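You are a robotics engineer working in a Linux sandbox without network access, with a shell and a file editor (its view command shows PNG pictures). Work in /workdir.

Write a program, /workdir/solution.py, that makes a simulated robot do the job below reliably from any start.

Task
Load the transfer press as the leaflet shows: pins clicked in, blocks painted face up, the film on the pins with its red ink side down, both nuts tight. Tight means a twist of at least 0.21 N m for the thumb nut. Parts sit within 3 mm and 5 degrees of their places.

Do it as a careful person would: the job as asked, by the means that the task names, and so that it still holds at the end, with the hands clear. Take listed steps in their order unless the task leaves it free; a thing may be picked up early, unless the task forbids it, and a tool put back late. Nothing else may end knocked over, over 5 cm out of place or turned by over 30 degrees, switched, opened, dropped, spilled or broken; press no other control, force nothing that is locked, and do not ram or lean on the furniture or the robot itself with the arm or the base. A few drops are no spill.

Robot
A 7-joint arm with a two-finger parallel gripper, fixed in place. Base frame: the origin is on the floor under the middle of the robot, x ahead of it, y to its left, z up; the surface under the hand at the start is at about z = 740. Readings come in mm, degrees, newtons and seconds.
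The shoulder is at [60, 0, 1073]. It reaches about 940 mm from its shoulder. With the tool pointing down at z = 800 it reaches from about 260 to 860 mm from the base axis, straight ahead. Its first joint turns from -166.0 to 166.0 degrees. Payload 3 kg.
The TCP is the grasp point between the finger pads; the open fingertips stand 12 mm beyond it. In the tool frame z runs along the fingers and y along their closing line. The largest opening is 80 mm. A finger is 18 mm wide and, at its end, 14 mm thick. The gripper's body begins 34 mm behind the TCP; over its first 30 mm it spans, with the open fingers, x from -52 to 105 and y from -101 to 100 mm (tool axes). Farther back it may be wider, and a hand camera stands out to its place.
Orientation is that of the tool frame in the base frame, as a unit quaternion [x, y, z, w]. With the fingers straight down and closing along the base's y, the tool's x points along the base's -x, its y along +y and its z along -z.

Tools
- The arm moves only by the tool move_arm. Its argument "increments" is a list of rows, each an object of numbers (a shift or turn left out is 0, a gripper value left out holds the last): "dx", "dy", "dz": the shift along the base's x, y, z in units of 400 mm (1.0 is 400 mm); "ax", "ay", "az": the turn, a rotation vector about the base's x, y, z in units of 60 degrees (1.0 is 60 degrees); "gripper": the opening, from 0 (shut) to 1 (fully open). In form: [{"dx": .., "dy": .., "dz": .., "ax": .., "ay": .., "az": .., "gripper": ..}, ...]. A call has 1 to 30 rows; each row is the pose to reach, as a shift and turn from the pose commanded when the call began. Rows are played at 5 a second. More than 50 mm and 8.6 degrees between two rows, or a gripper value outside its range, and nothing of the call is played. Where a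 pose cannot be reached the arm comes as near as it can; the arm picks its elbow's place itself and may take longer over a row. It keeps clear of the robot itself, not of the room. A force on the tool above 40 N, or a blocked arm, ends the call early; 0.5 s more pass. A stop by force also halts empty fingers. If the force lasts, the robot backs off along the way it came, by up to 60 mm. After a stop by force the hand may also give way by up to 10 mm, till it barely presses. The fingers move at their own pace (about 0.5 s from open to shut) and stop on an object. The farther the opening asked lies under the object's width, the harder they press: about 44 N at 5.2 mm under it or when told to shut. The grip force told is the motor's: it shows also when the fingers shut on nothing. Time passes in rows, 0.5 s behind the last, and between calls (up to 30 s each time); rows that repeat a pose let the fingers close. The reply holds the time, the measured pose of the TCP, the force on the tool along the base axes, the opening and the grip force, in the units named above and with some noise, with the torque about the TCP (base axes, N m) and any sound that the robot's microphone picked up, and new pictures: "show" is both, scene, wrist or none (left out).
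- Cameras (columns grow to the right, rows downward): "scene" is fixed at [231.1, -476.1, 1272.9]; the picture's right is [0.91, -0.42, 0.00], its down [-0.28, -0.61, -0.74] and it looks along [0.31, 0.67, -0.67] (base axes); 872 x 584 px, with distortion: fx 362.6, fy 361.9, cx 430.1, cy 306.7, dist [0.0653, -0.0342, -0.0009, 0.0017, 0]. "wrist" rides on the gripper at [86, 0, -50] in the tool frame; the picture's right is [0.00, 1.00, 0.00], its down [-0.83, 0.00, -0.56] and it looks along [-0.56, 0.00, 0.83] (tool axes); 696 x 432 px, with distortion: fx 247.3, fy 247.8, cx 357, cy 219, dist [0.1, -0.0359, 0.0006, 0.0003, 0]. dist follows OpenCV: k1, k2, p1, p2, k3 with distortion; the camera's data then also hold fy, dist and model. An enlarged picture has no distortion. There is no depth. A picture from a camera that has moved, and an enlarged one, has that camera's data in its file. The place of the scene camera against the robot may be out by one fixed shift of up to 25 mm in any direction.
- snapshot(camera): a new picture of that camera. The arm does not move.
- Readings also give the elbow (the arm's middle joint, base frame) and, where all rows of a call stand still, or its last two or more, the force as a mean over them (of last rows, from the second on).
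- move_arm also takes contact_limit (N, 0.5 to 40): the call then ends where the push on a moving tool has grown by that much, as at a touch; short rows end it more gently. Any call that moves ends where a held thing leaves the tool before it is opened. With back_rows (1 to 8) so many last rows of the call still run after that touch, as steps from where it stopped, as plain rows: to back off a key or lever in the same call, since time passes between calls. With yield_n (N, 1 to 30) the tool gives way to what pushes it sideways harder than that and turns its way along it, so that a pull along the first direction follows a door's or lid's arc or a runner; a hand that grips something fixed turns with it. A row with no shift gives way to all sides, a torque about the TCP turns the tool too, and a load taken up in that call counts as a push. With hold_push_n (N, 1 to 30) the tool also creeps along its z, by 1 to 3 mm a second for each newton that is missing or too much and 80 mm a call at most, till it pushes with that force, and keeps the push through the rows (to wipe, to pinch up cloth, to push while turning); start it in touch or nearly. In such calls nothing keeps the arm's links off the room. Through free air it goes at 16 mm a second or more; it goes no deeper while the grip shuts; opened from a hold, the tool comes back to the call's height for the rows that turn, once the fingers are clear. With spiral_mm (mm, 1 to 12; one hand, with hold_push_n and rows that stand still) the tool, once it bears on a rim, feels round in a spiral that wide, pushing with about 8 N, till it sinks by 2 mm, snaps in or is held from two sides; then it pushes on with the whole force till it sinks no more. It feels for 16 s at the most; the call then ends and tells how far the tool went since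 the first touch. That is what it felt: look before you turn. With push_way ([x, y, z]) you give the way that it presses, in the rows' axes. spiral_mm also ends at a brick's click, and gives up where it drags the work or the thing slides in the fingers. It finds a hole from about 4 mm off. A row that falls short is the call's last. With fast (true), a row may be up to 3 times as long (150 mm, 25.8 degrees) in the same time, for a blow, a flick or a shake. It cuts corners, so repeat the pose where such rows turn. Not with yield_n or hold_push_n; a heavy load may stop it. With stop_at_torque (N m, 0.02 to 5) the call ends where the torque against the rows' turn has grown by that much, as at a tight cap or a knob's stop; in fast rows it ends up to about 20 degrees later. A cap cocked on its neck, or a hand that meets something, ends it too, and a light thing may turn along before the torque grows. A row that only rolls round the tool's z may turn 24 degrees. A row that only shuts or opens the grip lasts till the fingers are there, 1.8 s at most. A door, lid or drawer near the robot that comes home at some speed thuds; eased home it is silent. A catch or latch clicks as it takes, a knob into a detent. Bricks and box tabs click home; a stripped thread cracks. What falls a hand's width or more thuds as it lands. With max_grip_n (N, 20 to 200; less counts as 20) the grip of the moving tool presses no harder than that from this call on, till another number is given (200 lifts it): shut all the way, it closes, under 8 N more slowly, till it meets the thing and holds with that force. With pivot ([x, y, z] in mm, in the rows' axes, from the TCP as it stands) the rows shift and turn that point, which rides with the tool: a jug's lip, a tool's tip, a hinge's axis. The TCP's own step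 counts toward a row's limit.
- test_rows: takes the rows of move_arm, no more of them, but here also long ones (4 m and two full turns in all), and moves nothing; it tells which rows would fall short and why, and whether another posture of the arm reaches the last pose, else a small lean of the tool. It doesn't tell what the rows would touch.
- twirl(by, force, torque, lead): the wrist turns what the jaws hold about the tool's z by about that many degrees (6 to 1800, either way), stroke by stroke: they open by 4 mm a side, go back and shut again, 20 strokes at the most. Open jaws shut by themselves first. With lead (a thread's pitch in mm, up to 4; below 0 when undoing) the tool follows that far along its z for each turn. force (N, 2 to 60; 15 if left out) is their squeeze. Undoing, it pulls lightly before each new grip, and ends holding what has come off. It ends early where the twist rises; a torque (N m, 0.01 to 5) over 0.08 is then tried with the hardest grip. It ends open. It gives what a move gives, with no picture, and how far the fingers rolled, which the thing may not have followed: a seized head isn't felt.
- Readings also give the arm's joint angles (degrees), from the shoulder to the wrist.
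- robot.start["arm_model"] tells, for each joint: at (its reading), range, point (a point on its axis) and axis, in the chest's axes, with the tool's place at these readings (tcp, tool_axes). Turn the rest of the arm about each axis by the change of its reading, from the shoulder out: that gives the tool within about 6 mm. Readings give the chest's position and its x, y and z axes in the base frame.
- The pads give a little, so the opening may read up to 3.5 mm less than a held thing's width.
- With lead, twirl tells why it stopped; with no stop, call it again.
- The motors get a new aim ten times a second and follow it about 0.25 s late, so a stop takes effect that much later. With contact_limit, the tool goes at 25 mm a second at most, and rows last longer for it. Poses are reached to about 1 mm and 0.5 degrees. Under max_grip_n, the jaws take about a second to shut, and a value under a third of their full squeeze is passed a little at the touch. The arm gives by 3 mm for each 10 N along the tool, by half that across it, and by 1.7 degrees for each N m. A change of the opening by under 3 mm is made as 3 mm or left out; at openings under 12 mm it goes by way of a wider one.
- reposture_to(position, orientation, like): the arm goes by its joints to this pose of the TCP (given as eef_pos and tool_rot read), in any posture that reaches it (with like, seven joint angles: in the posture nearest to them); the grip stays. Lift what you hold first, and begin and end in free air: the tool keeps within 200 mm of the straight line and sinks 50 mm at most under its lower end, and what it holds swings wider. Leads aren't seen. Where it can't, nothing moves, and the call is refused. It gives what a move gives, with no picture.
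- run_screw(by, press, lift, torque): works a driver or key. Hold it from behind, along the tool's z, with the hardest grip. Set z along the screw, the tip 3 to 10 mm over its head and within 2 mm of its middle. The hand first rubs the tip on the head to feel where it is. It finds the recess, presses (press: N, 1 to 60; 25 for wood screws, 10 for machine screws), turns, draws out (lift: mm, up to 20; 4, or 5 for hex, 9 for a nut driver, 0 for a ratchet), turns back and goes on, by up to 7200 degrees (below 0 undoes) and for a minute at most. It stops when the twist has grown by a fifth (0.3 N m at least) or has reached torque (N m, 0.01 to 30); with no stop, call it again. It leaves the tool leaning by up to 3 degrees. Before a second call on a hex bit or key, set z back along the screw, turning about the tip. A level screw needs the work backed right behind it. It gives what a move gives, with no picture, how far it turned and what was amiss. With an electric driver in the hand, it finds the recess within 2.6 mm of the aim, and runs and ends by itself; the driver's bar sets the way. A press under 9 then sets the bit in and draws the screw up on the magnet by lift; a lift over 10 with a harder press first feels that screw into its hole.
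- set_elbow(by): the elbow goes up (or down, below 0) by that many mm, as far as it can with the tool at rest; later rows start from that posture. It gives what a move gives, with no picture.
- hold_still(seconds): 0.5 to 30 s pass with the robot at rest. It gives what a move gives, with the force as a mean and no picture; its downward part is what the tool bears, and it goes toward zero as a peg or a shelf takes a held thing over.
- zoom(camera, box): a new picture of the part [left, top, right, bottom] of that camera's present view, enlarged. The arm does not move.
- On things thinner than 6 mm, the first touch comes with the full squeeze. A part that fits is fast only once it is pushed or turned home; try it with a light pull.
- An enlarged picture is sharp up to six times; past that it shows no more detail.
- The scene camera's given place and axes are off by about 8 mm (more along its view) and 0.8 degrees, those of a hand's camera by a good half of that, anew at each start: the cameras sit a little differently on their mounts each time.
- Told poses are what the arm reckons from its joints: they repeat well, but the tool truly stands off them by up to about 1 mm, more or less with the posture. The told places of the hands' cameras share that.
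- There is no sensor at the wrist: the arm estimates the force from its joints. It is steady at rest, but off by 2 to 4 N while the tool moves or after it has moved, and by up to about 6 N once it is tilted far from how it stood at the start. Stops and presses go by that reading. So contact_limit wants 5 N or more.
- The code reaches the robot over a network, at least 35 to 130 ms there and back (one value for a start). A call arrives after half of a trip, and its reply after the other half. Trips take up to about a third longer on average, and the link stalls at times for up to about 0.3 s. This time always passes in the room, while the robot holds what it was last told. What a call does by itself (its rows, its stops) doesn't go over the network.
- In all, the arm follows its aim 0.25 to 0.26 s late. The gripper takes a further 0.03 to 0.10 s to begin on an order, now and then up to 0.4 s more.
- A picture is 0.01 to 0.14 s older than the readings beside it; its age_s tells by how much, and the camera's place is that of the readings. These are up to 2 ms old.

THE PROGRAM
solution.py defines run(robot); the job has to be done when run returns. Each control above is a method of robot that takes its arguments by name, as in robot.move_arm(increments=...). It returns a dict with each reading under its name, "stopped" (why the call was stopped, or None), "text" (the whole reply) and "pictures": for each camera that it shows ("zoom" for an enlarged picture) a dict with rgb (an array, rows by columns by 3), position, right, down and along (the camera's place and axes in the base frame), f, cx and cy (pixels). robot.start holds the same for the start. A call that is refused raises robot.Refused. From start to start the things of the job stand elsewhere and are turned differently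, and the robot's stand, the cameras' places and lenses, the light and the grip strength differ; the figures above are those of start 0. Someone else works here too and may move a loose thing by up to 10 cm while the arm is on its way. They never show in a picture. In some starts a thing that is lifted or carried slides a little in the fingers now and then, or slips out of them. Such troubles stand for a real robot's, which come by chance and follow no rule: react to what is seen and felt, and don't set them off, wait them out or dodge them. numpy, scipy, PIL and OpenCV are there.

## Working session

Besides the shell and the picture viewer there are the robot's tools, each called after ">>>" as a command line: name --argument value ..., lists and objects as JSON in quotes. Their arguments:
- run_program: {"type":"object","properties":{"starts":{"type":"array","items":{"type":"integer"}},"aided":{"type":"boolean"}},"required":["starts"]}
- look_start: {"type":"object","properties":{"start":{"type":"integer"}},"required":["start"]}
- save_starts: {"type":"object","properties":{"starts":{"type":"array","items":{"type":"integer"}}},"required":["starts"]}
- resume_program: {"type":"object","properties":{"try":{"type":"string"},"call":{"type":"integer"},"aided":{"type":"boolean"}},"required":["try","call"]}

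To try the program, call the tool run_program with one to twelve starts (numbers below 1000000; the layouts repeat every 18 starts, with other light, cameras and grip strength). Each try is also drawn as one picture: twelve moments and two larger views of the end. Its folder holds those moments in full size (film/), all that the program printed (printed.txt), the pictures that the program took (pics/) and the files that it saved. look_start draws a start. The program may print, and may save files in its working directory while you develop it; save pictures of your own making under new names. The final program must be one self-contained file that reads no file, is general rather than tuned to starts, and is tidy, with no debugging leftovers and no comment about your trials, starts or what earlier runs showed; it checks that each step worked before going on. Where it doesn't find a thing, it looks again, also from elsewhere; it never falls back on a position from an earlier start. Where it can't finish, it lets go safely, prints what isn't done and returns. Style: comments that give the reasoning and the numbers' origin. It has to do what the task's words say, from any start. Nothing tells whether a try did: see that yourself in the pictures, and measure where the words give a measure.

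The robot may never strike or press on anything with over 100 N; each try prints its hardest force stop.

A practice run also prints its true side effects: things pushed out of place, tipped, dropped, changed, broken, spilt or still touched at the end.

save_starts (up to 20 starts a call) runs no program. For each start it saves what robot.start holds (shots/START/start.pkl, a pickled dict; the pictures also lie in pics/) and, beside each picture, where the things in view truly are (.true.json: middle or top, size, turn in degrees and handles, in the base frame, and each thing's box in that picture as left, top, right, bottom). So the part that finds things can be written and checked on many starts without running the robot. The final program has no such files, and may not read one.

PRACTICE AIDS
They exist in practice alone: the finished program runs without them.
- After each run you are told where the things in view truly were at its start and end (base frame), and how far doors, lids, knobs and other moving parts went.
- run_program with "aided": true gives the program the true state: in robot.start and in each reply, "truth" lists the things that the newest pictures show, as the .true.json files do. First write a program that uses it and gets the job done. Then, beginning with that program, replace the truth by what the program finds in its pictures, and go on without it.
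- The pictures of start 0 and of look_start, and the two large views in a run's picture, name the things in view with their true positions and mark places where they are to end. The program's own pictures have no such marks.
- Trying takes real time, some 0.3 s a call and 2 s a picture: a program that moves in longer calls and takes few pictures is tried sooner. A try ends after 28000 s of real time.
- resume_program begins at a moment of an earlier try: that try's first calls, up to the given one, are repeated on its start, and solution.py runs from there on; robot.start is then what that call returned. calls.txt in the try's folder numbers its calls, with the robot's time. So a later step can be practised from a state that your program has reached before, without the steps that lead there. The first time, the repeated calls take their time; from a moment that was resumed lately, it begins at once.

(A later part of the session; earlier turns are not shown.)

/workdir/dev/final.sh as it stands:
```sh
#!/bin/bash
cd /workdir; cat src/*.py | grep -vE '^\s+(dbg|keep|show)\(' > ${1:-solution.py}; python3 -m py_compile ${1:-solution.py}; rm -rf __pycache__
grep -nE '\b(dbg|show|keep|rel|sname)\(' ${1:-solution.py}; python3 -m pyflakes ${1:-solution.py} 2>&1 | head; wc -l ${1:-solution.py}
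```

```bash
cd /workdir; cut -c1-200 runs/068_start125/dbg.txt | grep -v "^ *pic\|^STOP\|^review\|^elbow" | tail -50
```

```text
stance first nut [-120.44  -12.06  102.69   57.39    0.      0.     -1.  ] 240
nut 0.95 [-120.64  -12.3    96.28]
twists 0 240 20.3
twists 8 368 19.6
before yaw 77 z 836
bears 0.35 : 1.0 strokes: 2 stopped: the twist at the wrist rose to the torque asked for 48.4
after yaw 77 z 836 roll -132.5
nut 0.93 [-121.98  -13.6    95.77]
DONE first nut {'first nut': 0.35} 2016.8
stance second nut [117.75 -10.76 102.61  33.16   0.     0.    -1.  ] 240
nut 0.94 [116.85 -10.7   96.42]
twists 3 240 21.8
twists 8 344 21.3
before yaw -124 z 836
bears 0.35 : 1.0 strokes: 2 stopped: the twist at the wrist rose to the torque asked for 47.6
after yaw -127 z 836 roll -135.3
nut 0.93 [117.63 -11.84  95.48]
DONE second nut {'first nut': 0.35, 'second nut': 0.35} 2170.3
stance first nut [-121.98  -13.6   101.97   57.48    0.      0.     -1.  ] 240
nut 0.93 [-120.15  -12.12   95.71]
twists 8 120 20.9
before yaw 77 z 836
bears 0.35 : 10.0 strokes: 2 stopped: the twist at the wrist rose to the torque asked for 48.7
after yaw 77 z 836 roll -129.1
nut 0.94 [-122.    -13.33   95.66]
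DONE first nut {'first nut': 0.35, 'second nut': 0.35} 2284.7
stance second nut [117.63 -11.84 101.68  33.43   0.     0.    -1.  ] 240
nut 0.94 [117.85 -10.74  95.61]
twists 8 88 17.7
before yaw -135 z 836
bears 0.35 : 19.0 strokes: 2 stopped: the twist at the wrist rose to the torque asked for 48.7
after yaw -137 z 836 roll -124.1
nut 0.91 [118.42 -12.06  95.65]
DONE second nut {'first nut': 0.35, 'second nut': 0.35} 2394.4
```

```bash
cd /workdir && dev/final.sh && python3 /tmp/unused.py solution.py; grep -nE "^\s*#|#\s" solution.py | grep -iE "start|trial|tried|earlier|run |runs|seen in|test|debug|TODO" | cut -c1-170; awk 'length>125' solution.py | wc -l; cat src/60_cell.py | grep -vE '^\s+(dbg|keep|show)\('
```

```text
python3.13: No module named pyflakes
2498 solution.py
unused __add__
unused __iter__
undefined set()
long lines 18 129
256:        self.before = None                   # an earlier view from the same place
543:# A pin's z runs from the thick peg to the thin one; its origin is the middle of the body.
938:    # A pin's pegs differ by 2 mm in thickness only, so it is tried both ways round.
973:    # A pin's pegs are nearly alike, so it is tried both ways round.
1043:        # Edges that run at right angles to one another count most: a mere line has none.
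5


# ---------------------------------------------------------------------------------------------
# The robot at the bench: what stands where, and getting about without touching it.
# ---------------------------------------------------------------------------------------------

def hand_down(yaw, lean=0.0, slope=0.0):
    """A tool pose whose camera looks along `yaw`. Leaning raises the camera's side; `slope` is the closing line's."""
    return turn(Z, yaw) @ turn(X, slope) @ turn(Y, lean) @ DOWN


# The arm lags and cuts corners by some mm at speed, so it crosses the bench with this much room.
ROOMY = 14
# Loose parts may have been moved since they were seen; with that room over this, the hand clears them.
CLUTTER = Solids([box((-400, 400), (-215, 254), (0, 11))])

Held = collections.namedtuple("Held", "name shape hold")      # `hold` is its pose in the tool frame


class Cell:
    def __init__(self, robot):
        self.robot, self.arm = robot, Arm(robot)
        self.press = self.bench = None       # the press is loose; the bench's frame is where it first stood
        self.things = {}                     # name: (shape, pose)
        self.held = None
        self.scene_correction = np.eye(4)

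    def covers(self, without=()):
        return Solids(solid for name, (shape, at) in self.things.items() if name not in without
                      for solid in shape.solids.moved(at))

    def obstacles(self, without=()):
        return PRESS.solids.moved(self.press) + (ROOM + WALL).moved(self.bench) + self.covers(without)

    def posture(self, tool, obstacles, joints=None):
        """Joints for a tool pose at which wrist and forearm touch nothing; or None."""
        kinematics = self.arm.kinematics
        joints = kinematics.natural(tool) if joints is None else kinematics.solve(tool, joints)
        if joints is None or (kinematics.links(joints).gaps(obstacles + kinematics.BODY).min() < 5
                              or PALM.moved(tool).gaps(kinematics.BODY).min() < 20):
            return None
        return joints

    def body(self, opening):
        """The hand with what it holds, in the tool frame."""
        held = self.held.shape.solids.moved(self.held.hold) if self.held else Solids()
        return PALM + fingers(opening) + held

    def way_out(self, tool, body, obstacles):
        """The nearest pose, straight from `tool`, above which the way up is free; or None."""
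        # The hand may stay as close to things as it is, but come no closer.
        least = min(3, self.clearance([tool], body, obstacles) - 0.5)
        ways = [-tool[:3, 2]] + [turn(Z, a)[:3, 0] for a in range(0, 360, 45)]
        for step in [np.zeros(3)] + [length * way for length in (25, 50, 90) for way in ways]:
            out = shift(*step) @ tool
            if (self.clearance([tool, out, shift(z=150) @ out], body, obstacles) > least
                    and (not step.any() or self.posture(out, obstacles) is not None)):
                return out
        return None

    def travel(self, target, opening=None):
        """Go to a pose, getting out from under things first and in under them last."""
        arm, obstacles = self.arm, self.obstacles()
        bodies = self.body(arm.width), self.body(arm.width if opening is None else opening)
        first, last = (self.way_out(t, body, obstacles) for t, body in zip((arm.tool, target), bodies))
        if last is None or self.posture(target, obstacles) is None:
            raise Trouble("a pose is out of reach")
        # The arm lets its elbow sink sideways over time, but the plans reckon with it up.
        if abs(arm.joints[2]) > 25:
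            arm.note(self.robot.set_elbow(by=200))
        if first is not None and distance(first, arm.tool) > 1:
            arm.go([first], mm=10)
        body = bodies[0] + bodies[1]
        # Close to the wall or to the robot itself the hand has no room to turn.
        detours = [], [self.hub(last)], [self.hub(arm.tool), self.hub(last)]
        if not any(self.cross([*stops, last], lift, body, opening) for stops in detours for lift in (0, 100)):
            arm.follow([shift(z=max(0, BENCH_Z + 260 - arm.tool[2, 3])) @ arm.tool], mm=20, opening=opening)
            self.reposture(shift(z=BENCH_Z + 300 - last[2, 3]) @ self.hub(last))
            if not any(self.cross([last], lift, body, opening) for lift in (0, 100, 200)):
                raise Trouble("there is no free way to a pose")
        if distance(last, target) > 1:
            arm.go([target], mm=10)

    def hub(self, tool):
        """A pose drawn in or out till the wrist is at an easy distance from the shoulder's axis."""
        out = (apply(tool, (0, 0, -210)) - self.arm.kinematics.points[0]) * (1, 1, 0)
        return shift(*unit(out) * np.clip(np.linalg.norm(out), 380, 480) - out) @ tool

    def route(self, stops, lift, body):
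        """The way through the stops, no higher over what stands between than is safe, so that
        nothing has far to fall; or None. It runs at least `lift` above its lower end."""
        kinematics, pace = self.arm.kinematics, 20 if self.held else 35
        way, joints = [self.arm.tool.copy()], self.arm.joints
        for start, stop in zip(way + stops, stops):
            goal = kinematics.natural(stop)
            if goal is None:
                return None
            # The hand turns as it would if all joints ran evenly, which is the way that they allow.
            count = max(steps_between(start, stop, pace, 7), int(np.abs(goal - joints).max() / 8))
            way += [pose(kinematics.forward(joints + p * (goal - joints))[0][:3, :3], between(start, stop, p)[:3, 3])
                    for p in np.arange(1, count) / count] + [stop.copy()]
            joints = goal
        terrain = PRESS.solids.moved(self.press) + (ROOM + CLUTTER).moved(self.bench) + self.covers()
        low = min(way[0][2, 3], way[-1][2, 3]) + lift
        for t in way:
            t[2, 3] = low if self.held else max(low, t[2, 3])
            while (lack := ROOMY - body.moved(t).gaps(terrain).min()) > 0:
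                t[2, 3] += max(lack, 5)
        # Each height is kept for a step before and behind, and reached by a slope.
        heights = np.array([t[2, 3] for t in way])
        for i, t in enumerate(way):
            t[2, 3] = (heights - 1.5 * pace * np.maximum(np.abs(np.arange(len(way)) - i) - 1, 0)).max()
        return way

    def cross(self, stops, lift, body, opening):
        """Up, along the route and down. Returns whether it is clear and within the arm's reach."""
        arm, obstacles, way = self.arm, self.obstacles(), self.route(stops, lift, body)
        if way is None:
            return False
        # Only the wall can be closer than ROOMY. The hand may stay as close to it as it is at either end.
        room = self.clearance(way, body, obstacles)
        if (room < min(7, *(self.clearance([t], body, obstacles) - 0.7 for t in (way[0], way[-1])))
                or not self.reaches(way + stops[-1:], obstacles)):
            return False
        if distance(arm.tool, way[0]) > 1:
            arm.go(way[:1], mm=20)
        arm.go(way[1:], opening=opening, **({} if room > 10 else dict(mm=12, degrees=3)))
        if distance(stops[-1], way[-1]) > 1:
            arm.go(stops[-1:], mm=20)
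        return True

    @staticmethod
    def clearance(way, body, obstacles):
        return min(body.moved(t).gaps(obstacles).min() for t in way[:1] + cut(way, 12, 6))

    def reaches(self, way, obstacles):
        joints = self.arm.joints
        for t in cut([self.arm.tool] + way, 40, 15):
            joints = self.posture(t, obstacles, joints)
            if joints is None:
                return False
        return True

    def reposture(self, target):
        like = self.arm.kinematics.natural(target)
        try:
            self.arm.note(self.robot.reposture_to(
                position=target[:3, 3].tolist(), like=(self.arm.joints if like is None else like).tolist(),
                orientation=Rotation.from_matrix(target[:3, :3]).as_quat().tolist()))
        except self.robot.Refused as refusal:
            raise Trouble(f"the arm cannot change its posture ({refusal})")

    def lookout(self, point, away, yaw, slant=0.0, covers=Solids(), marks=None):
        """A reachable pose whose camera is `away` from a point and sees it `slant` off plumb.

        It looks along `yaw` if it can, else as near to that as it can. The `marks`, by default
        close round the point, are to be in the picture and not hidden by the `covers`."""
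        obstacles, hand, choices = self.obstacles(), PALM + fingers(80), []
        marks = patch(shift(*point), 10) if marks is None else marks
        for back, off, more in itertools.product((0, 40, 80, 140), range(-180, 180, 20), (0, 15, 30, 45)):
            if slant + more <= 50:
                # At a lean of 34 degrees the camera looks straight down; less spares the reach.
                tool = hand_down(yaw + off, 20 - slant - more)
                eye = point + (away + back) * (turn(Z, yaw + off) @ turn(Y, -slant - more))[:3, 2]
                tool[:3, 3] = eye - tool[:3, :3] @ MOUNT[:3, 3]
                rays = apply(inv(tool @ MOUNT), marks)
                missed = (np.abs(rays[:, :2]) > FIELD * rays[:, 2:]).any(1) | covers.hide(marks, eye)
                choices.append((back + abs(off) / 2 + 3 * more + 400 * missed.mean(), tool))
        for _, tool in sorted(choices, key=lambda choice: choice[0]):
            if (self.arm.kinematics.may_reach(tool) and hand.moved(tool).gaps(obstacles).min() > 20
                    and self.posture(tool, obstacles) is not None and self.way_out(tool, hand, obstacles) is not None):
                return tool
        raise Trouble("there is no place to look from")

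    def look(self, at, half, *viewpoint):
        """An enlarged picture of the patch +-half round the pose `at`."""
        self.travel(self.lookout(at[:3, 3], *viewpoint), 80)
        view = self.arm.zoom(patch(at, *half))
        view.subject = at, half
        return view

    def scene_view(self, points):
        """An enlarged picture from the fixed camera that takes in the points."""
        lens = View(self.robot.start["pictures"]["scene"], self.scene_correction)
        self.arm.note(self.robot.hold_still(seconds=0.5))
        reply = self.robot.zoom(camera="scene", box=lens.frame_round(points))
        return View(reply["pictures"]["zoom"], self.scene_correction, (PALM + fingers(self.arm.width)).moved(self.arm.tool))

    @property
    def facing(self):
        return heading(self.bench[:3, 1])

    def find_press(self):
        arm, start = self.arm, self.robot.start["pictures"]
        self.press, score = spot_press(arm.view(start["wrist"]))
        if score < 0.7:
            self.press, score = max((self.press, score), spot_press(View(start["scene"])), key=lambda f: f[1])
        # Failing that, look round from high above everything.
        for yaw in (45, 0, 90, -45, -90):
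            if score > 0.6:
                break
            arm.go([shift(z=1150 - arm.tool[2, 3]) @ arm.tool])
            self.reposture(turn(Z, yaw) @ shift(480, 0, 1150) @ DOWN)
            self.press, score = spot_press(arm.snapshot())
        if score <= 0.6:
            raise Trouble("the press is nowhere in sight")
        self.press[2, 3] = BENCH_Z
        self.bench = self.press
        overall = self.scene_view(patch(self.press, 190, 110, BED))
        # Until the bench has been looked over, all beside the press counts as tall as the film.
        self.things["unseen"] = (Shape([box((side * 130, side * 420), (-220, 200), (0, 160)) for side in (-1, 1)]), self.press)
        views, sightings = [], []
        # Views from several sides tell the camera's seat from the press's place; those from over
        # its two ends tell its heading from a roll of the camera.
        for x, yaw, slant in ((0, 0, 0), (70, 70, 20), (70, 0, 35), (-70, 0, 0), (-70, -70, 20), (0, -140, 0)):
            self.travel(self.lookout(apply(self.press, (x, 0, BED + 15)), 270, self.facing + yaw, slant))
            view = arm.zoom(patch(self.press, 150, 75, BED + 15))
            seen, score = sight_press(view, self.press, 15 if views else 60)
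            if score > 0.6:
                if not views:
                    self.press = self.bench = levelled(seen)
                views.append(view)
                sightings.append(seen)
        if len(views) < 3:
            raise Trouble("the press could not be made out from close by")
        self.press, arm.correction = calibrate(views, *seat_from_sightings(views, sightings, self.press))
        self.bench = self.press
        # The fixed camera's told place may be out by 33 mm; the press shows by how much.
        seen, score = sight_press(overall, self.press, 45)
        if score > 0.6:
            self.scene_correction = inv(overall.told) @ self.press @ inv(seen) @ overall.told
```

```bash
cd /workdir && cat src/80_handling.py | grep -vE '^\s+(dbg|keep|show)\('
```

```text
# ---------------------------------------------------------------------------------------------
# Picking up and putting down.
# ---------------------------------------------------------------------------------------------

Plan = collections.namedtuple("Plan", "cost grip goal")
RELEASE = 6.5                                # the fingers open by this much to let a part go
# The room in front of the press that the film's tab will overhang.
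UNDER_TAB = Solids([box((-105, 105), (-94, -59), (0, 60))])
# Where the film waits while it would be in the arm's way: in the gap behind the press, leaning on its back edge.
FILM_ASIDE = shift(0, 69.5, 0) @ turn(X, 12 - 90) @ shift(y=-73)


def kind_of(grip):
    return (np.round(grip.hold, 2) + 0).tobytes()


class Handler(Finder):
    def __init__(self, robot):
        super().__init__(robot)
        self.shunned = []                    # tool poses at which a grip has failed
        self.origins = {}                    # where each part lay when it was first taken
        self.taken = self.bound = None       # the Plans by which the held part came and is to go

    def strain(self, tool, opening, obstacles):
        """The cost of a hand pose: tight gaps, joints near their limits; infinite if impossible."""
        kinematics = self.arm.kinematics
        if tool[2, 2] > -0.1 or not kinematics.may_reach(tool):
            return np.inf
        hand = fingers(opening) + PALM
        wanted = np.r_[[1, 1, 2] * 2, [2] * len(PALM.round)]
        spare = np.inf
        for rise in (0, 3, 15, 30):
            gaps = hand.moved(shift(z=rise) @ tool).gaps(obstacles) - wanted
            if gaps.min() < 0:
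                return np.inf
            # The floor under the fingertips is known well, so their margin is judged 3 mm higher up.
            if rise == 3:
                spare = min(gaps[:6].min(), gaps[6:].min() / 2.5)
        joints = self.posture(tool, obstacles)
        if joints is None or self.posture(shift(z=45) @ tool, obstacles, joints) is None:
            return np.inf
        return 6 * max(0, 3 - spare) + max(0, 25 - kinematics.ease(joints)) / 2 + abs(joints[6] + 45) / 60

    def plan(self, name, grips, goals, without=None):
        """The cheapest grip on a part that serves one of the (cost, pose) goals; or None."""
        shape, at = self.things[name]
        others = self.obstacles(without=[name, without])
        here, beside = near(others, at[:3, 3], 450) + shape.solids.moved(at), near(others, at[:3, 3], 110)
        served, best, goals = {}, Plan(np.inf, None, None), sorted(goals, key=lambda goal: goal[0])
        for grip in sorted(grips, key=lambda grip: grip.cost) if goals else ():
            # Trying a kind of grip on all goals takes a good part of a second.
            if len(served) > (40 if best.grip else 150):
                break
            if grip.cost + served.get(kind_of(grip), goals[0])[0] >= best.cost:
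                continue
            cost = grip.cost + self.strain(grip.tool, grip.opening, here)
            cost += 40 * sum(steps_between(grip.tool, tool, 10, 25) == 1 for tool in self.shunned)
            # Nothing else may lie between the fingers.
            if cost < best.cost and jaws(grip.opening).moved(grip.tool).gaps(beside).min() > 0.5:
                if kind_of(grip) not in served:
                    served[kind_of(grip)] = self.serve(grip, goals, others)
                price, goal = served[kind_of(grip)]
                if cost + price < best.cost and self.way_out(
                        shift(z=30) @ grip.tool, PALM + fingers(grip.opening), here) is not None:
                    best = Plan(cost + price, grip, goal)
        return best if best.grip else None

    def serve(self, grip, goals, obstacles):
        """The cheapest goal for a part in this grip, with its cost."""
        best = (np.inf, None)
        for cost, goal in goals:
            # A search for the very best would take long, and a few points make no difference.
            if cost < best[0] - 3:
                cost += self.strain(goal @ inv(grip.hold), grip.width + RELEASE, obstacles)
                best = min(best, (cost, goal), key=lambda g: g[0])
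        return best

    def perches(self, name, goals):
        """Ways to lay a pin on a front corner of the press, from where it can be taken for the goals."""
        others, lying = self.obstacles(without=[name]), lay(PIN, turn(Y, 90), 0)
        useful = [(grip.cost + self.serve(grip, goals, others)[0], grip) for grip in grips_for(PIN, lying)
                  if grip.opening > 24 and grip.cost >= min(PIN_LEANS) / 3]
        perches = []
        for side, (x, y), yaw in itertools.product((1, -1), ((119, -43), (123, -47)), range(0, 360, 10)):
            perch = self.press @ shift(side * x, y, BED) @ turn(Z, yaw) @ lying
            if PIN.solids.moved(shift(z=3) @ perch).gaps(others).min() > 2.9:
                perches.append((min((cost + self.strain(perch @ inv(grip.hold), grip.opening, others)
                                     for cost, grip in useful if cost < np.inf), default=np.inf), perch))
        return [perch for perch in perches if perch[0] < np.inf]

    def parks(self, name, shun=None):
        """Ways to lay a part on the bench's front strip where it is easy to take again, not near `shun`."""
        shape, at = self.things[name]
        others = self.obstacles(without=[name])
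        spots = [self.bench @ shift(x, y) for x in range(-360, 370, 15) for y in range(-170, -100, 15)]
        columns = Solids(rod(1, (BENCH_Z + 1, BENCH_Z + 220), *spot[:2, 3]) for spot in spots)
        standing = Solids(solid for solid in others + UNDER_TAB.moved(self.press) if solid[0][2, 3] > BENCH_Z)
        room = columns.gaps(standing) - shape.radius
        merit = np.minimum(room, 40) - [distance(spot, at) / 30 + 100 * (shun is not None and distance(spot, shun) < 90)
                                        for spot in spots]
        resting = lay(shape, turn(Y, 90 if shape is PIN else 0), 0)
        plain = min(grips_for(shape, resting), key=lambda grip: grip.cost)
        parks, chosen = [], []
        for i in np.argsort(-merit):
            if room[i] > 3 and len(chosen) < 3 and all(distance(spots[i], other) > 50 for other in chosen):
                places = [spots[i] @ turn(Z, yaw) @ resting for yaw in range(0, 360, 20)]
                strains = [self.strain(place @ inv(plain.hold), plain.opening, others) for place in places]
                chosen += [spots[i]] * int(min(strains) < np.inf)
                for (k, place), (price, tip, flat) in itertools.product(enumerate(places), ways_to_lay(shape, at)):
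                    # A disc that lies flat can be taken from any side, other parts from two.
                    price += min(strains if flat and shape in (COLLAR, NUT) else strains[k % 9::9])
                    if price < np.inf:
                        parks.append((merit.max() - merit[i] + price, lay(shape, place @ tip, BENCH_Z)))
        return parks

    def any_grips(self, name):
        shape, at = self.things[name]
        return grips_for(shape, at) + (list(rough_grips(shape, at)) if shape in SMALL else [])

    def neighbours(self, name):
        """The things within the hand's half length of a part, the nearest first."""
        solids = self.things[name][0].solids.moved(self.things[name][1])
        gaps = {other: shape.solids.moved(at).gaps(solids).min() for other, (shape, at) in self.things.items()}
        return [other for other in sorted(gaps, key=gaps.get) if gaps[other] < 105 and other not in {name, *self.placed}]

    def next_move(self, name, goals):
        """What to move next, and how, to bring a part nearer to its goals; and whether that reaches one."""
        shape, at = self.things[name]
        grips = grips_for(shape, at)
        plan = self.plan(name, grips, goals)
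        if plan:
            return name, plan, True
        if shape is PIN:
            plan = self.plan(name, grips, self.perches(name, goals))
        if not plan and shape not in (FILM, PLATEN):
            grips, goals = self.any_grips(name), self.parks(name)
            plan = self.plan(name, grips, goals)
        for other in [] if plan else self.neighbours(name):
            if THINGS[other] in (*SMALL, BLOCK) and self.plan(name, grips, goals, without=other):
                plan = self.plan(other, self.any_grips(other), self.parks(other, shun=at))
                if plan:
                    return other, plan, False
        return name, plan, False

    def drag_plan(self, name):
        """A slide under one fingertip to where a part can be gripped: the tool's two poses, or None."""
        shape, at = self.things[name]
        others = near(self.obstacles(without=[name]), at[:3, 3], 550)
        floor, top = lowest(shape.solids.moved(at)), -lowest(shape.solids.moved(turn(X, 180) @ at))
        # Lifted off its floor in thought, it may stay as close to other things as it is.
        raised = shift(z=2.5) @ at
        least = min(1.5, self.clearance([raised], shape.solids, others) - 0.3)
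        ends = []
        # A pin would roll out from under the finger unless it goes along its axis.
        for yaw in heading(at[:3, 2]) + np.arange(0, 360, 180 if shape is PIN else 20):
            for length in range(20, 141, 15):
                slide = shift(*length * turn(Z, yaw)[:3, 0])
                if (self.clearance([raised, slide @ raised], shape.solids, others) < least
                        or abs(floor_at(others, (slide @ at)[:3, 3]) - floor) > 8):
                    break
                grips = sorted(grips_for(shape, slide @ at), key=lambda grip: grip.cost)[:72]
                ease = min(grip.cost + self.strain(grip.tool, grip.opening, others) for grip in grips)
                ends += [(ease + length / 8, slide)] if ease < np.inf else []
        # The fingertip's middle is 47 mm from the open hand's; leaning lowers its edge.
        tools = [shift(*at[:2, 3], top + 0.16 * abs(lean)) @ hand_down(yaw, lean) @ shift(0, 47 * way, -TIP)
                 for lean in (0, 8, -8, 15, -15) for yaw in range(0, 360, 10) for way in (1, -1)]
        tools = sorted(((self.strain(tool, 80, others) + tilt(tool @ DOWN) / 3, tool) for tool in tools), key=lambda t: t[0])
        for _, slide in sorted(ends, key=lambda end: end[0]):
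            for tool in (tool for cost, tool in tools if cost < np.inf):
                if all(self.strain(t, 80, others) < np.inf for t in cut([tool, slide @ tool], 10, 5)[::-1]):
                    return tool, slide @ tool
        return None

    def stroke(self, start, end, opening):
        """Set the fingertips on something and slide them; 5 N on top take a loose part along."""
        arm = self.arm
        self.travel(shift(z=25) @ start, opening)
        arm.settle(shift(z=8) @ start)
        left = self.lower(start, 5, 5, 1)
        if abs(left) > 4:
            raise Lost("the fingertips did not land where they should")
        arm.push(5, 3)
        end = shift(z=arm.tool[2, 3] - end[2, 3]) @ end
        arm.follow([end] * 3, mm=2.5, degrees=1, hold_push_n=5, push_way=[0, 0, -1])
        arm.relieve()
        arm.go([shift(z=25) @ arm.tool], mm=5)

    def work_loose(self, name):
        """Make room round a part that no grip gets at."""
        shape, at = self.things[name]
        x, y, _ = apply(inv(self.press), at[:3, 3])
        if abs(x) < 150 and y > 59 and distance(self.press, self.bench) < 12 and "yellow block" not in self.placed:
            # It is in the gap behind the press, which is pulled 25 mm forward by its middle pocket's rim.
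            start = self.press @ shift(0, POCKET_Y - 24, BED + TIP) @ hand_down(90)
            self.stroke(start, shift(*-32 * self.press[:3, 1]) @ start, 0)
            self.follow_press(self.press @ shift(y=-25))
            self.note_press()
            return
        loose = shape in (*SMALL, BLOCK)
        tools = loose and self.drag_plan(name)
        if tools:
            self.stroke(*tools, 80)
            self.things[name] = (shape, tools[1] @ inv(tools[0]) @ at)
        elif loose and "film" not in self.placed and self.plan(name, self.any_grips(name), self.parks(name), without="film"):
            self.put_down(self.fetch("film", lambda: [(0, self.press @ FILM_ASIDE)]))
        else:
            raise Trouble(f"there is no way to take hold of the {name}")

    def stow_film(self):
        """Stand the film in its holder again, feeling across the ridge for the slot."""
        self.examine("holder")
        holder = self.things["holder"][1]
        slot = holder @ turn(Z, 180 * (holder[:3, 1] @ self.bench[:3, 1] < 0)) @ IN_SLOT
        tool = self.bring_over(self.fetch("film", lambda: [(0, slot)]), 30)
        for across in (0, 1, -1, 2, -2, 3, -3):
            aim = shift(*across * slot[:3, 2]) @ tool
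            self.arm.settle(shift(z=26) @ aim)
            left = self.lower(aim, 2, 5, 1)
            if left < 3:
                return self.let_go(slot)
            self.arm.go([shift(z=26) @ aim], mm=4)
        raise Trouble("the film does not go back into its holder")

    def fetch(self, name, goals):
        """Get a part into the hand for one of the goals(); it or a neighbour may have to be shifted first."""
        twins = [other for other in self.things if THINGS[other] is THINGS[name] in SMALL and other not in {name, *self.placed}]
        for _ in range(8):
            self.examine(name)
            moved, plan, final = self.next_move(name, goals())
            if moved != name:
                self.examine(moved)
                moved, plan, final = self.next_move(name, goals())
            if plan:
                self.pick(moved, plan)
                if final:
                    return plan
                self.put_down(plan)
                if moved == name and "film" in self.things and distance(self.things["film"][1], self.press @ FILM_ASIDE) < 20:
                    self.stow_film()
            elif twins and twins[0] in self.things:
                # The two of a pair are alike, and with the other one gone there is more room.
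                twin = twins.pop()
                self.things[name], self.things[twin] = self.things[twin], self.things[name]
            else:
                self.work_loose(name)
        raise Trouble(f"the {name} will not lie as it is needed")

    def pick(self, name, plan):
        arm, grip, (shape, at) = self.arm, plan.grip, self.things[name]
        # Until it has worked, this grip counts as one that failed.
        self.shunned.append(grip.tool)
        self.travel(shift(z=30) @ grip.tool, grip.opening)
        tool = self.confirm(name) @ inv(at) @ grip.tool
        arm.go([shift(z=20) @ tool], mm=10)
        arm.settle(shift(z=20) @ tool)
        # A rough grip needs all the depth that it can get, so it uses up its mm of margin.
        if self.lower(tool, 1 if grip.rough else 0, 8) > 2.5:
            arm.go([shift(z=30) @ tool], mm=8)
            for other in self.neighbours(name):
                self.examine(other)
            raise Lost(f"the fingers met something on the way to the {name}")
        arm.relieve()
        hold = inv(arm.tool) @ tool @ grip.hold
        hold[1, 3] = grip.hold[1, 3]
        # In small steps, so that a part that is swept along is not flung.
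        for opening in np.arange(grip.opening - 5, grip.width, -5) if grip.rough else ():
            arm.grip(opening)
        arm.grip(0, max_grip_n=200)
        # The pads give by up to 3.5 mm.
        if not (3 if grip.rough else max(0.5, grip.width - 4)) < arm.width < grip.width + 2:
            arm.grip(grip.opening)
            raise Lost(f"the fingers did not shut on the {name}")
        self.shunned.pop()
        self.held, self.grip_width = Held(name, shape, hold), arm.width
        self.taken, self.bound = Plan(0, grip, arm.tool @ hold), plan
        self.origins.setdefault(name, self.things.pop(name)[1])
        way = -30 * at[:3, 1] if shape is FILM else 15 * Z
        reply = arm.follow([shift(*way) @ arm.tool], mm=4, contact_limit=15)
        self.feel()
        if reply["stopped"] and distance(arm.tool, tool) < 6:
            self.let_go(arm.tool @ hold)
            raise Trouble(f"the {name} is stuck")

    def feel(self):
        """The fingers shut altogether when a part leaves them. Just over its old or its new place,
        it may have fallen right into that."""
        if self.held and self.arm.width < min(self.grip_width / 2, 4):
            (name, _, hold), self.held = self.held, None
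            lost_at = self.arm.tool @ hold
            self.hints[name] = [lost_at] + [plan.goal for plan in (self.taken, self.bound)
                                            if np.linalg.norm((plan.goal - lost_at)[:2, 3]) < 25]
            raise Lost(f"the {name} slipped out of the fingers")

    def lower(self, target, beyond, limit=6, mm=2):
        """Down to a pose and `beyond`, till something is touched. Returns the height left over."""
        self.arm.follow([shift(z=-beyond) @ target], mm=mm, contact_limit=limit)
        self.feel()
        return self.arm.tool[2, 3] - target[2, 3]

    def see_held(self, also=()):
        """Measure how the part sits in the fingers now. Returns the picture, which shows `also` too."""
        arm, (name, shape, hold) = self.arm, self.held
        view = arm.zoom(np.vstack([corners(shape, arm.tool @ hold, 6), *also]))
        self.feel()
        # Between flat pads a part can only slide and turn in their plane. The smallest changes are the likeliest.
        score, slides = 0, itertools.product((0, -2, 2, -5, 5), (0, -5, 5, 10, 15), (0, -10, 10))
        for x, z, tip in sorted(slides, key=np.linalg.norm):
            seen, merit = fit([view], HELD_BLOCK if shape is BLOCK else shape, view.tool @ twist((x, 0, z, 0, tip, 0)) @ hold,
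                              (2, 0.4, 2, 0.7, 4, 0.7), 2.0, self.obstacles(), view.tool)
            merit -= np.linalg.norm((x, z, tip)) / 200
            if merit >= score or not (x or z or tip):
                at, score = seen, merit
            if score > 0.68:
                break
        if score > 0.4:
            self.held = Held(name, shape, inv(view.tool) @ at)
        return view

    def see_held_film(self):
        """The hand's camera sees the held film edge-on, so the fixed one has to tell whether it has slid."""
        tool, hold = self.arm.tool, self.held.hold
        view = self.scene_view(corners(FILM, tool @ hold, 25))
        self.feel()
        rough = [at for _, at in search([view], FILM, [tool @ turn(Y, a) @ hold for a in range(-16, 17, 2)], 14, 1.0)]
        seen, score = best_fit([view], FILM, rough, (3, 0.7, 3, 0.7, 3, 0.7), 3, Solids(), tool)
        holes = shift(y=FILM_HOLE_Y)
        # That camera is good to about 2 mm. Between flat pads the film can only have moved in its own plane.
        if score > LIKELY and distance(seen @ holes, tool @ hold @ holes) > 4:
            slid = inv(tool @ hold) @ seen
            self.held = self.held._replace(hold=hold @ shift(*slid[:2, 3]) @ turn(Z, heading(slid[:3, 0])))

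    def bring_over(self, plan, height, marks=()):
        """Hold the part `height` above its goal, true to the press as seen at the marks. Returns the tool's goal."""
        arm, goal = self.arm, plan.goal
        self.travel(shift(z=height) @ goal @ inv(self.held.hold))
        if self.held.shape is FILM:
            self.see_held_film()
        elif not plan.grip.rough:
            view = self.see_held(marks)
        if len(marks):
            covers = self.covers() + self.held.shape.solids.moved(view.tool @ self.held.hold)
            seen, score = fit([view], PRESS, self.press, (0.7, 0.7, 0.3, 0, 0, 0), 1.5, covers)
            if score > 0.5 and distance(seen, self.press) < 2.5:
                goal = seen @ inv(self.press) @ goal
        tool = goal @ inv(self.held.hold)
        arm.settle(shift(z=height) @ tool)
        self.feel()
        return tool

    def let_go(self, at):
        arm, (name, shape, _) = self.arm, self.held
        arm.relieve()
        self.things[name], self.held = (shape, at), None
        arm.grip(min(80, arm.width + RELEASE + 1))
        arm.go([shift(z=30) @ arm.tool], mm=8)

    def put_down(self, plan):
        self.lower(self.bring_over(plan, 45 if self.held.shape is FILM else 12), 3, 5, 1)
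        self.let_go(plan.goal)
```

```bash
cd /workdir && dev/final.sh 2>/dev/null; cp solution.py /tmp/final_v2.py; rm -rf /tmp/src_069; cp -r src /tmp/src_069; md5sum solution.py; grep -nE "open\(|pickle|import " solution.py
```

```text
python3.13: No module named pyflakes
2498 solution.py
36a1e2ea10aba8e5a1c7f0dd663d8706  solution.py
13:import collections
14:import contextlib
15:import functools
16:import itertools
18:import cv2
19:import numpy as np
20:from scipy.optimize import least_squares
21:from scipy.spatial.transform import Rotation
```

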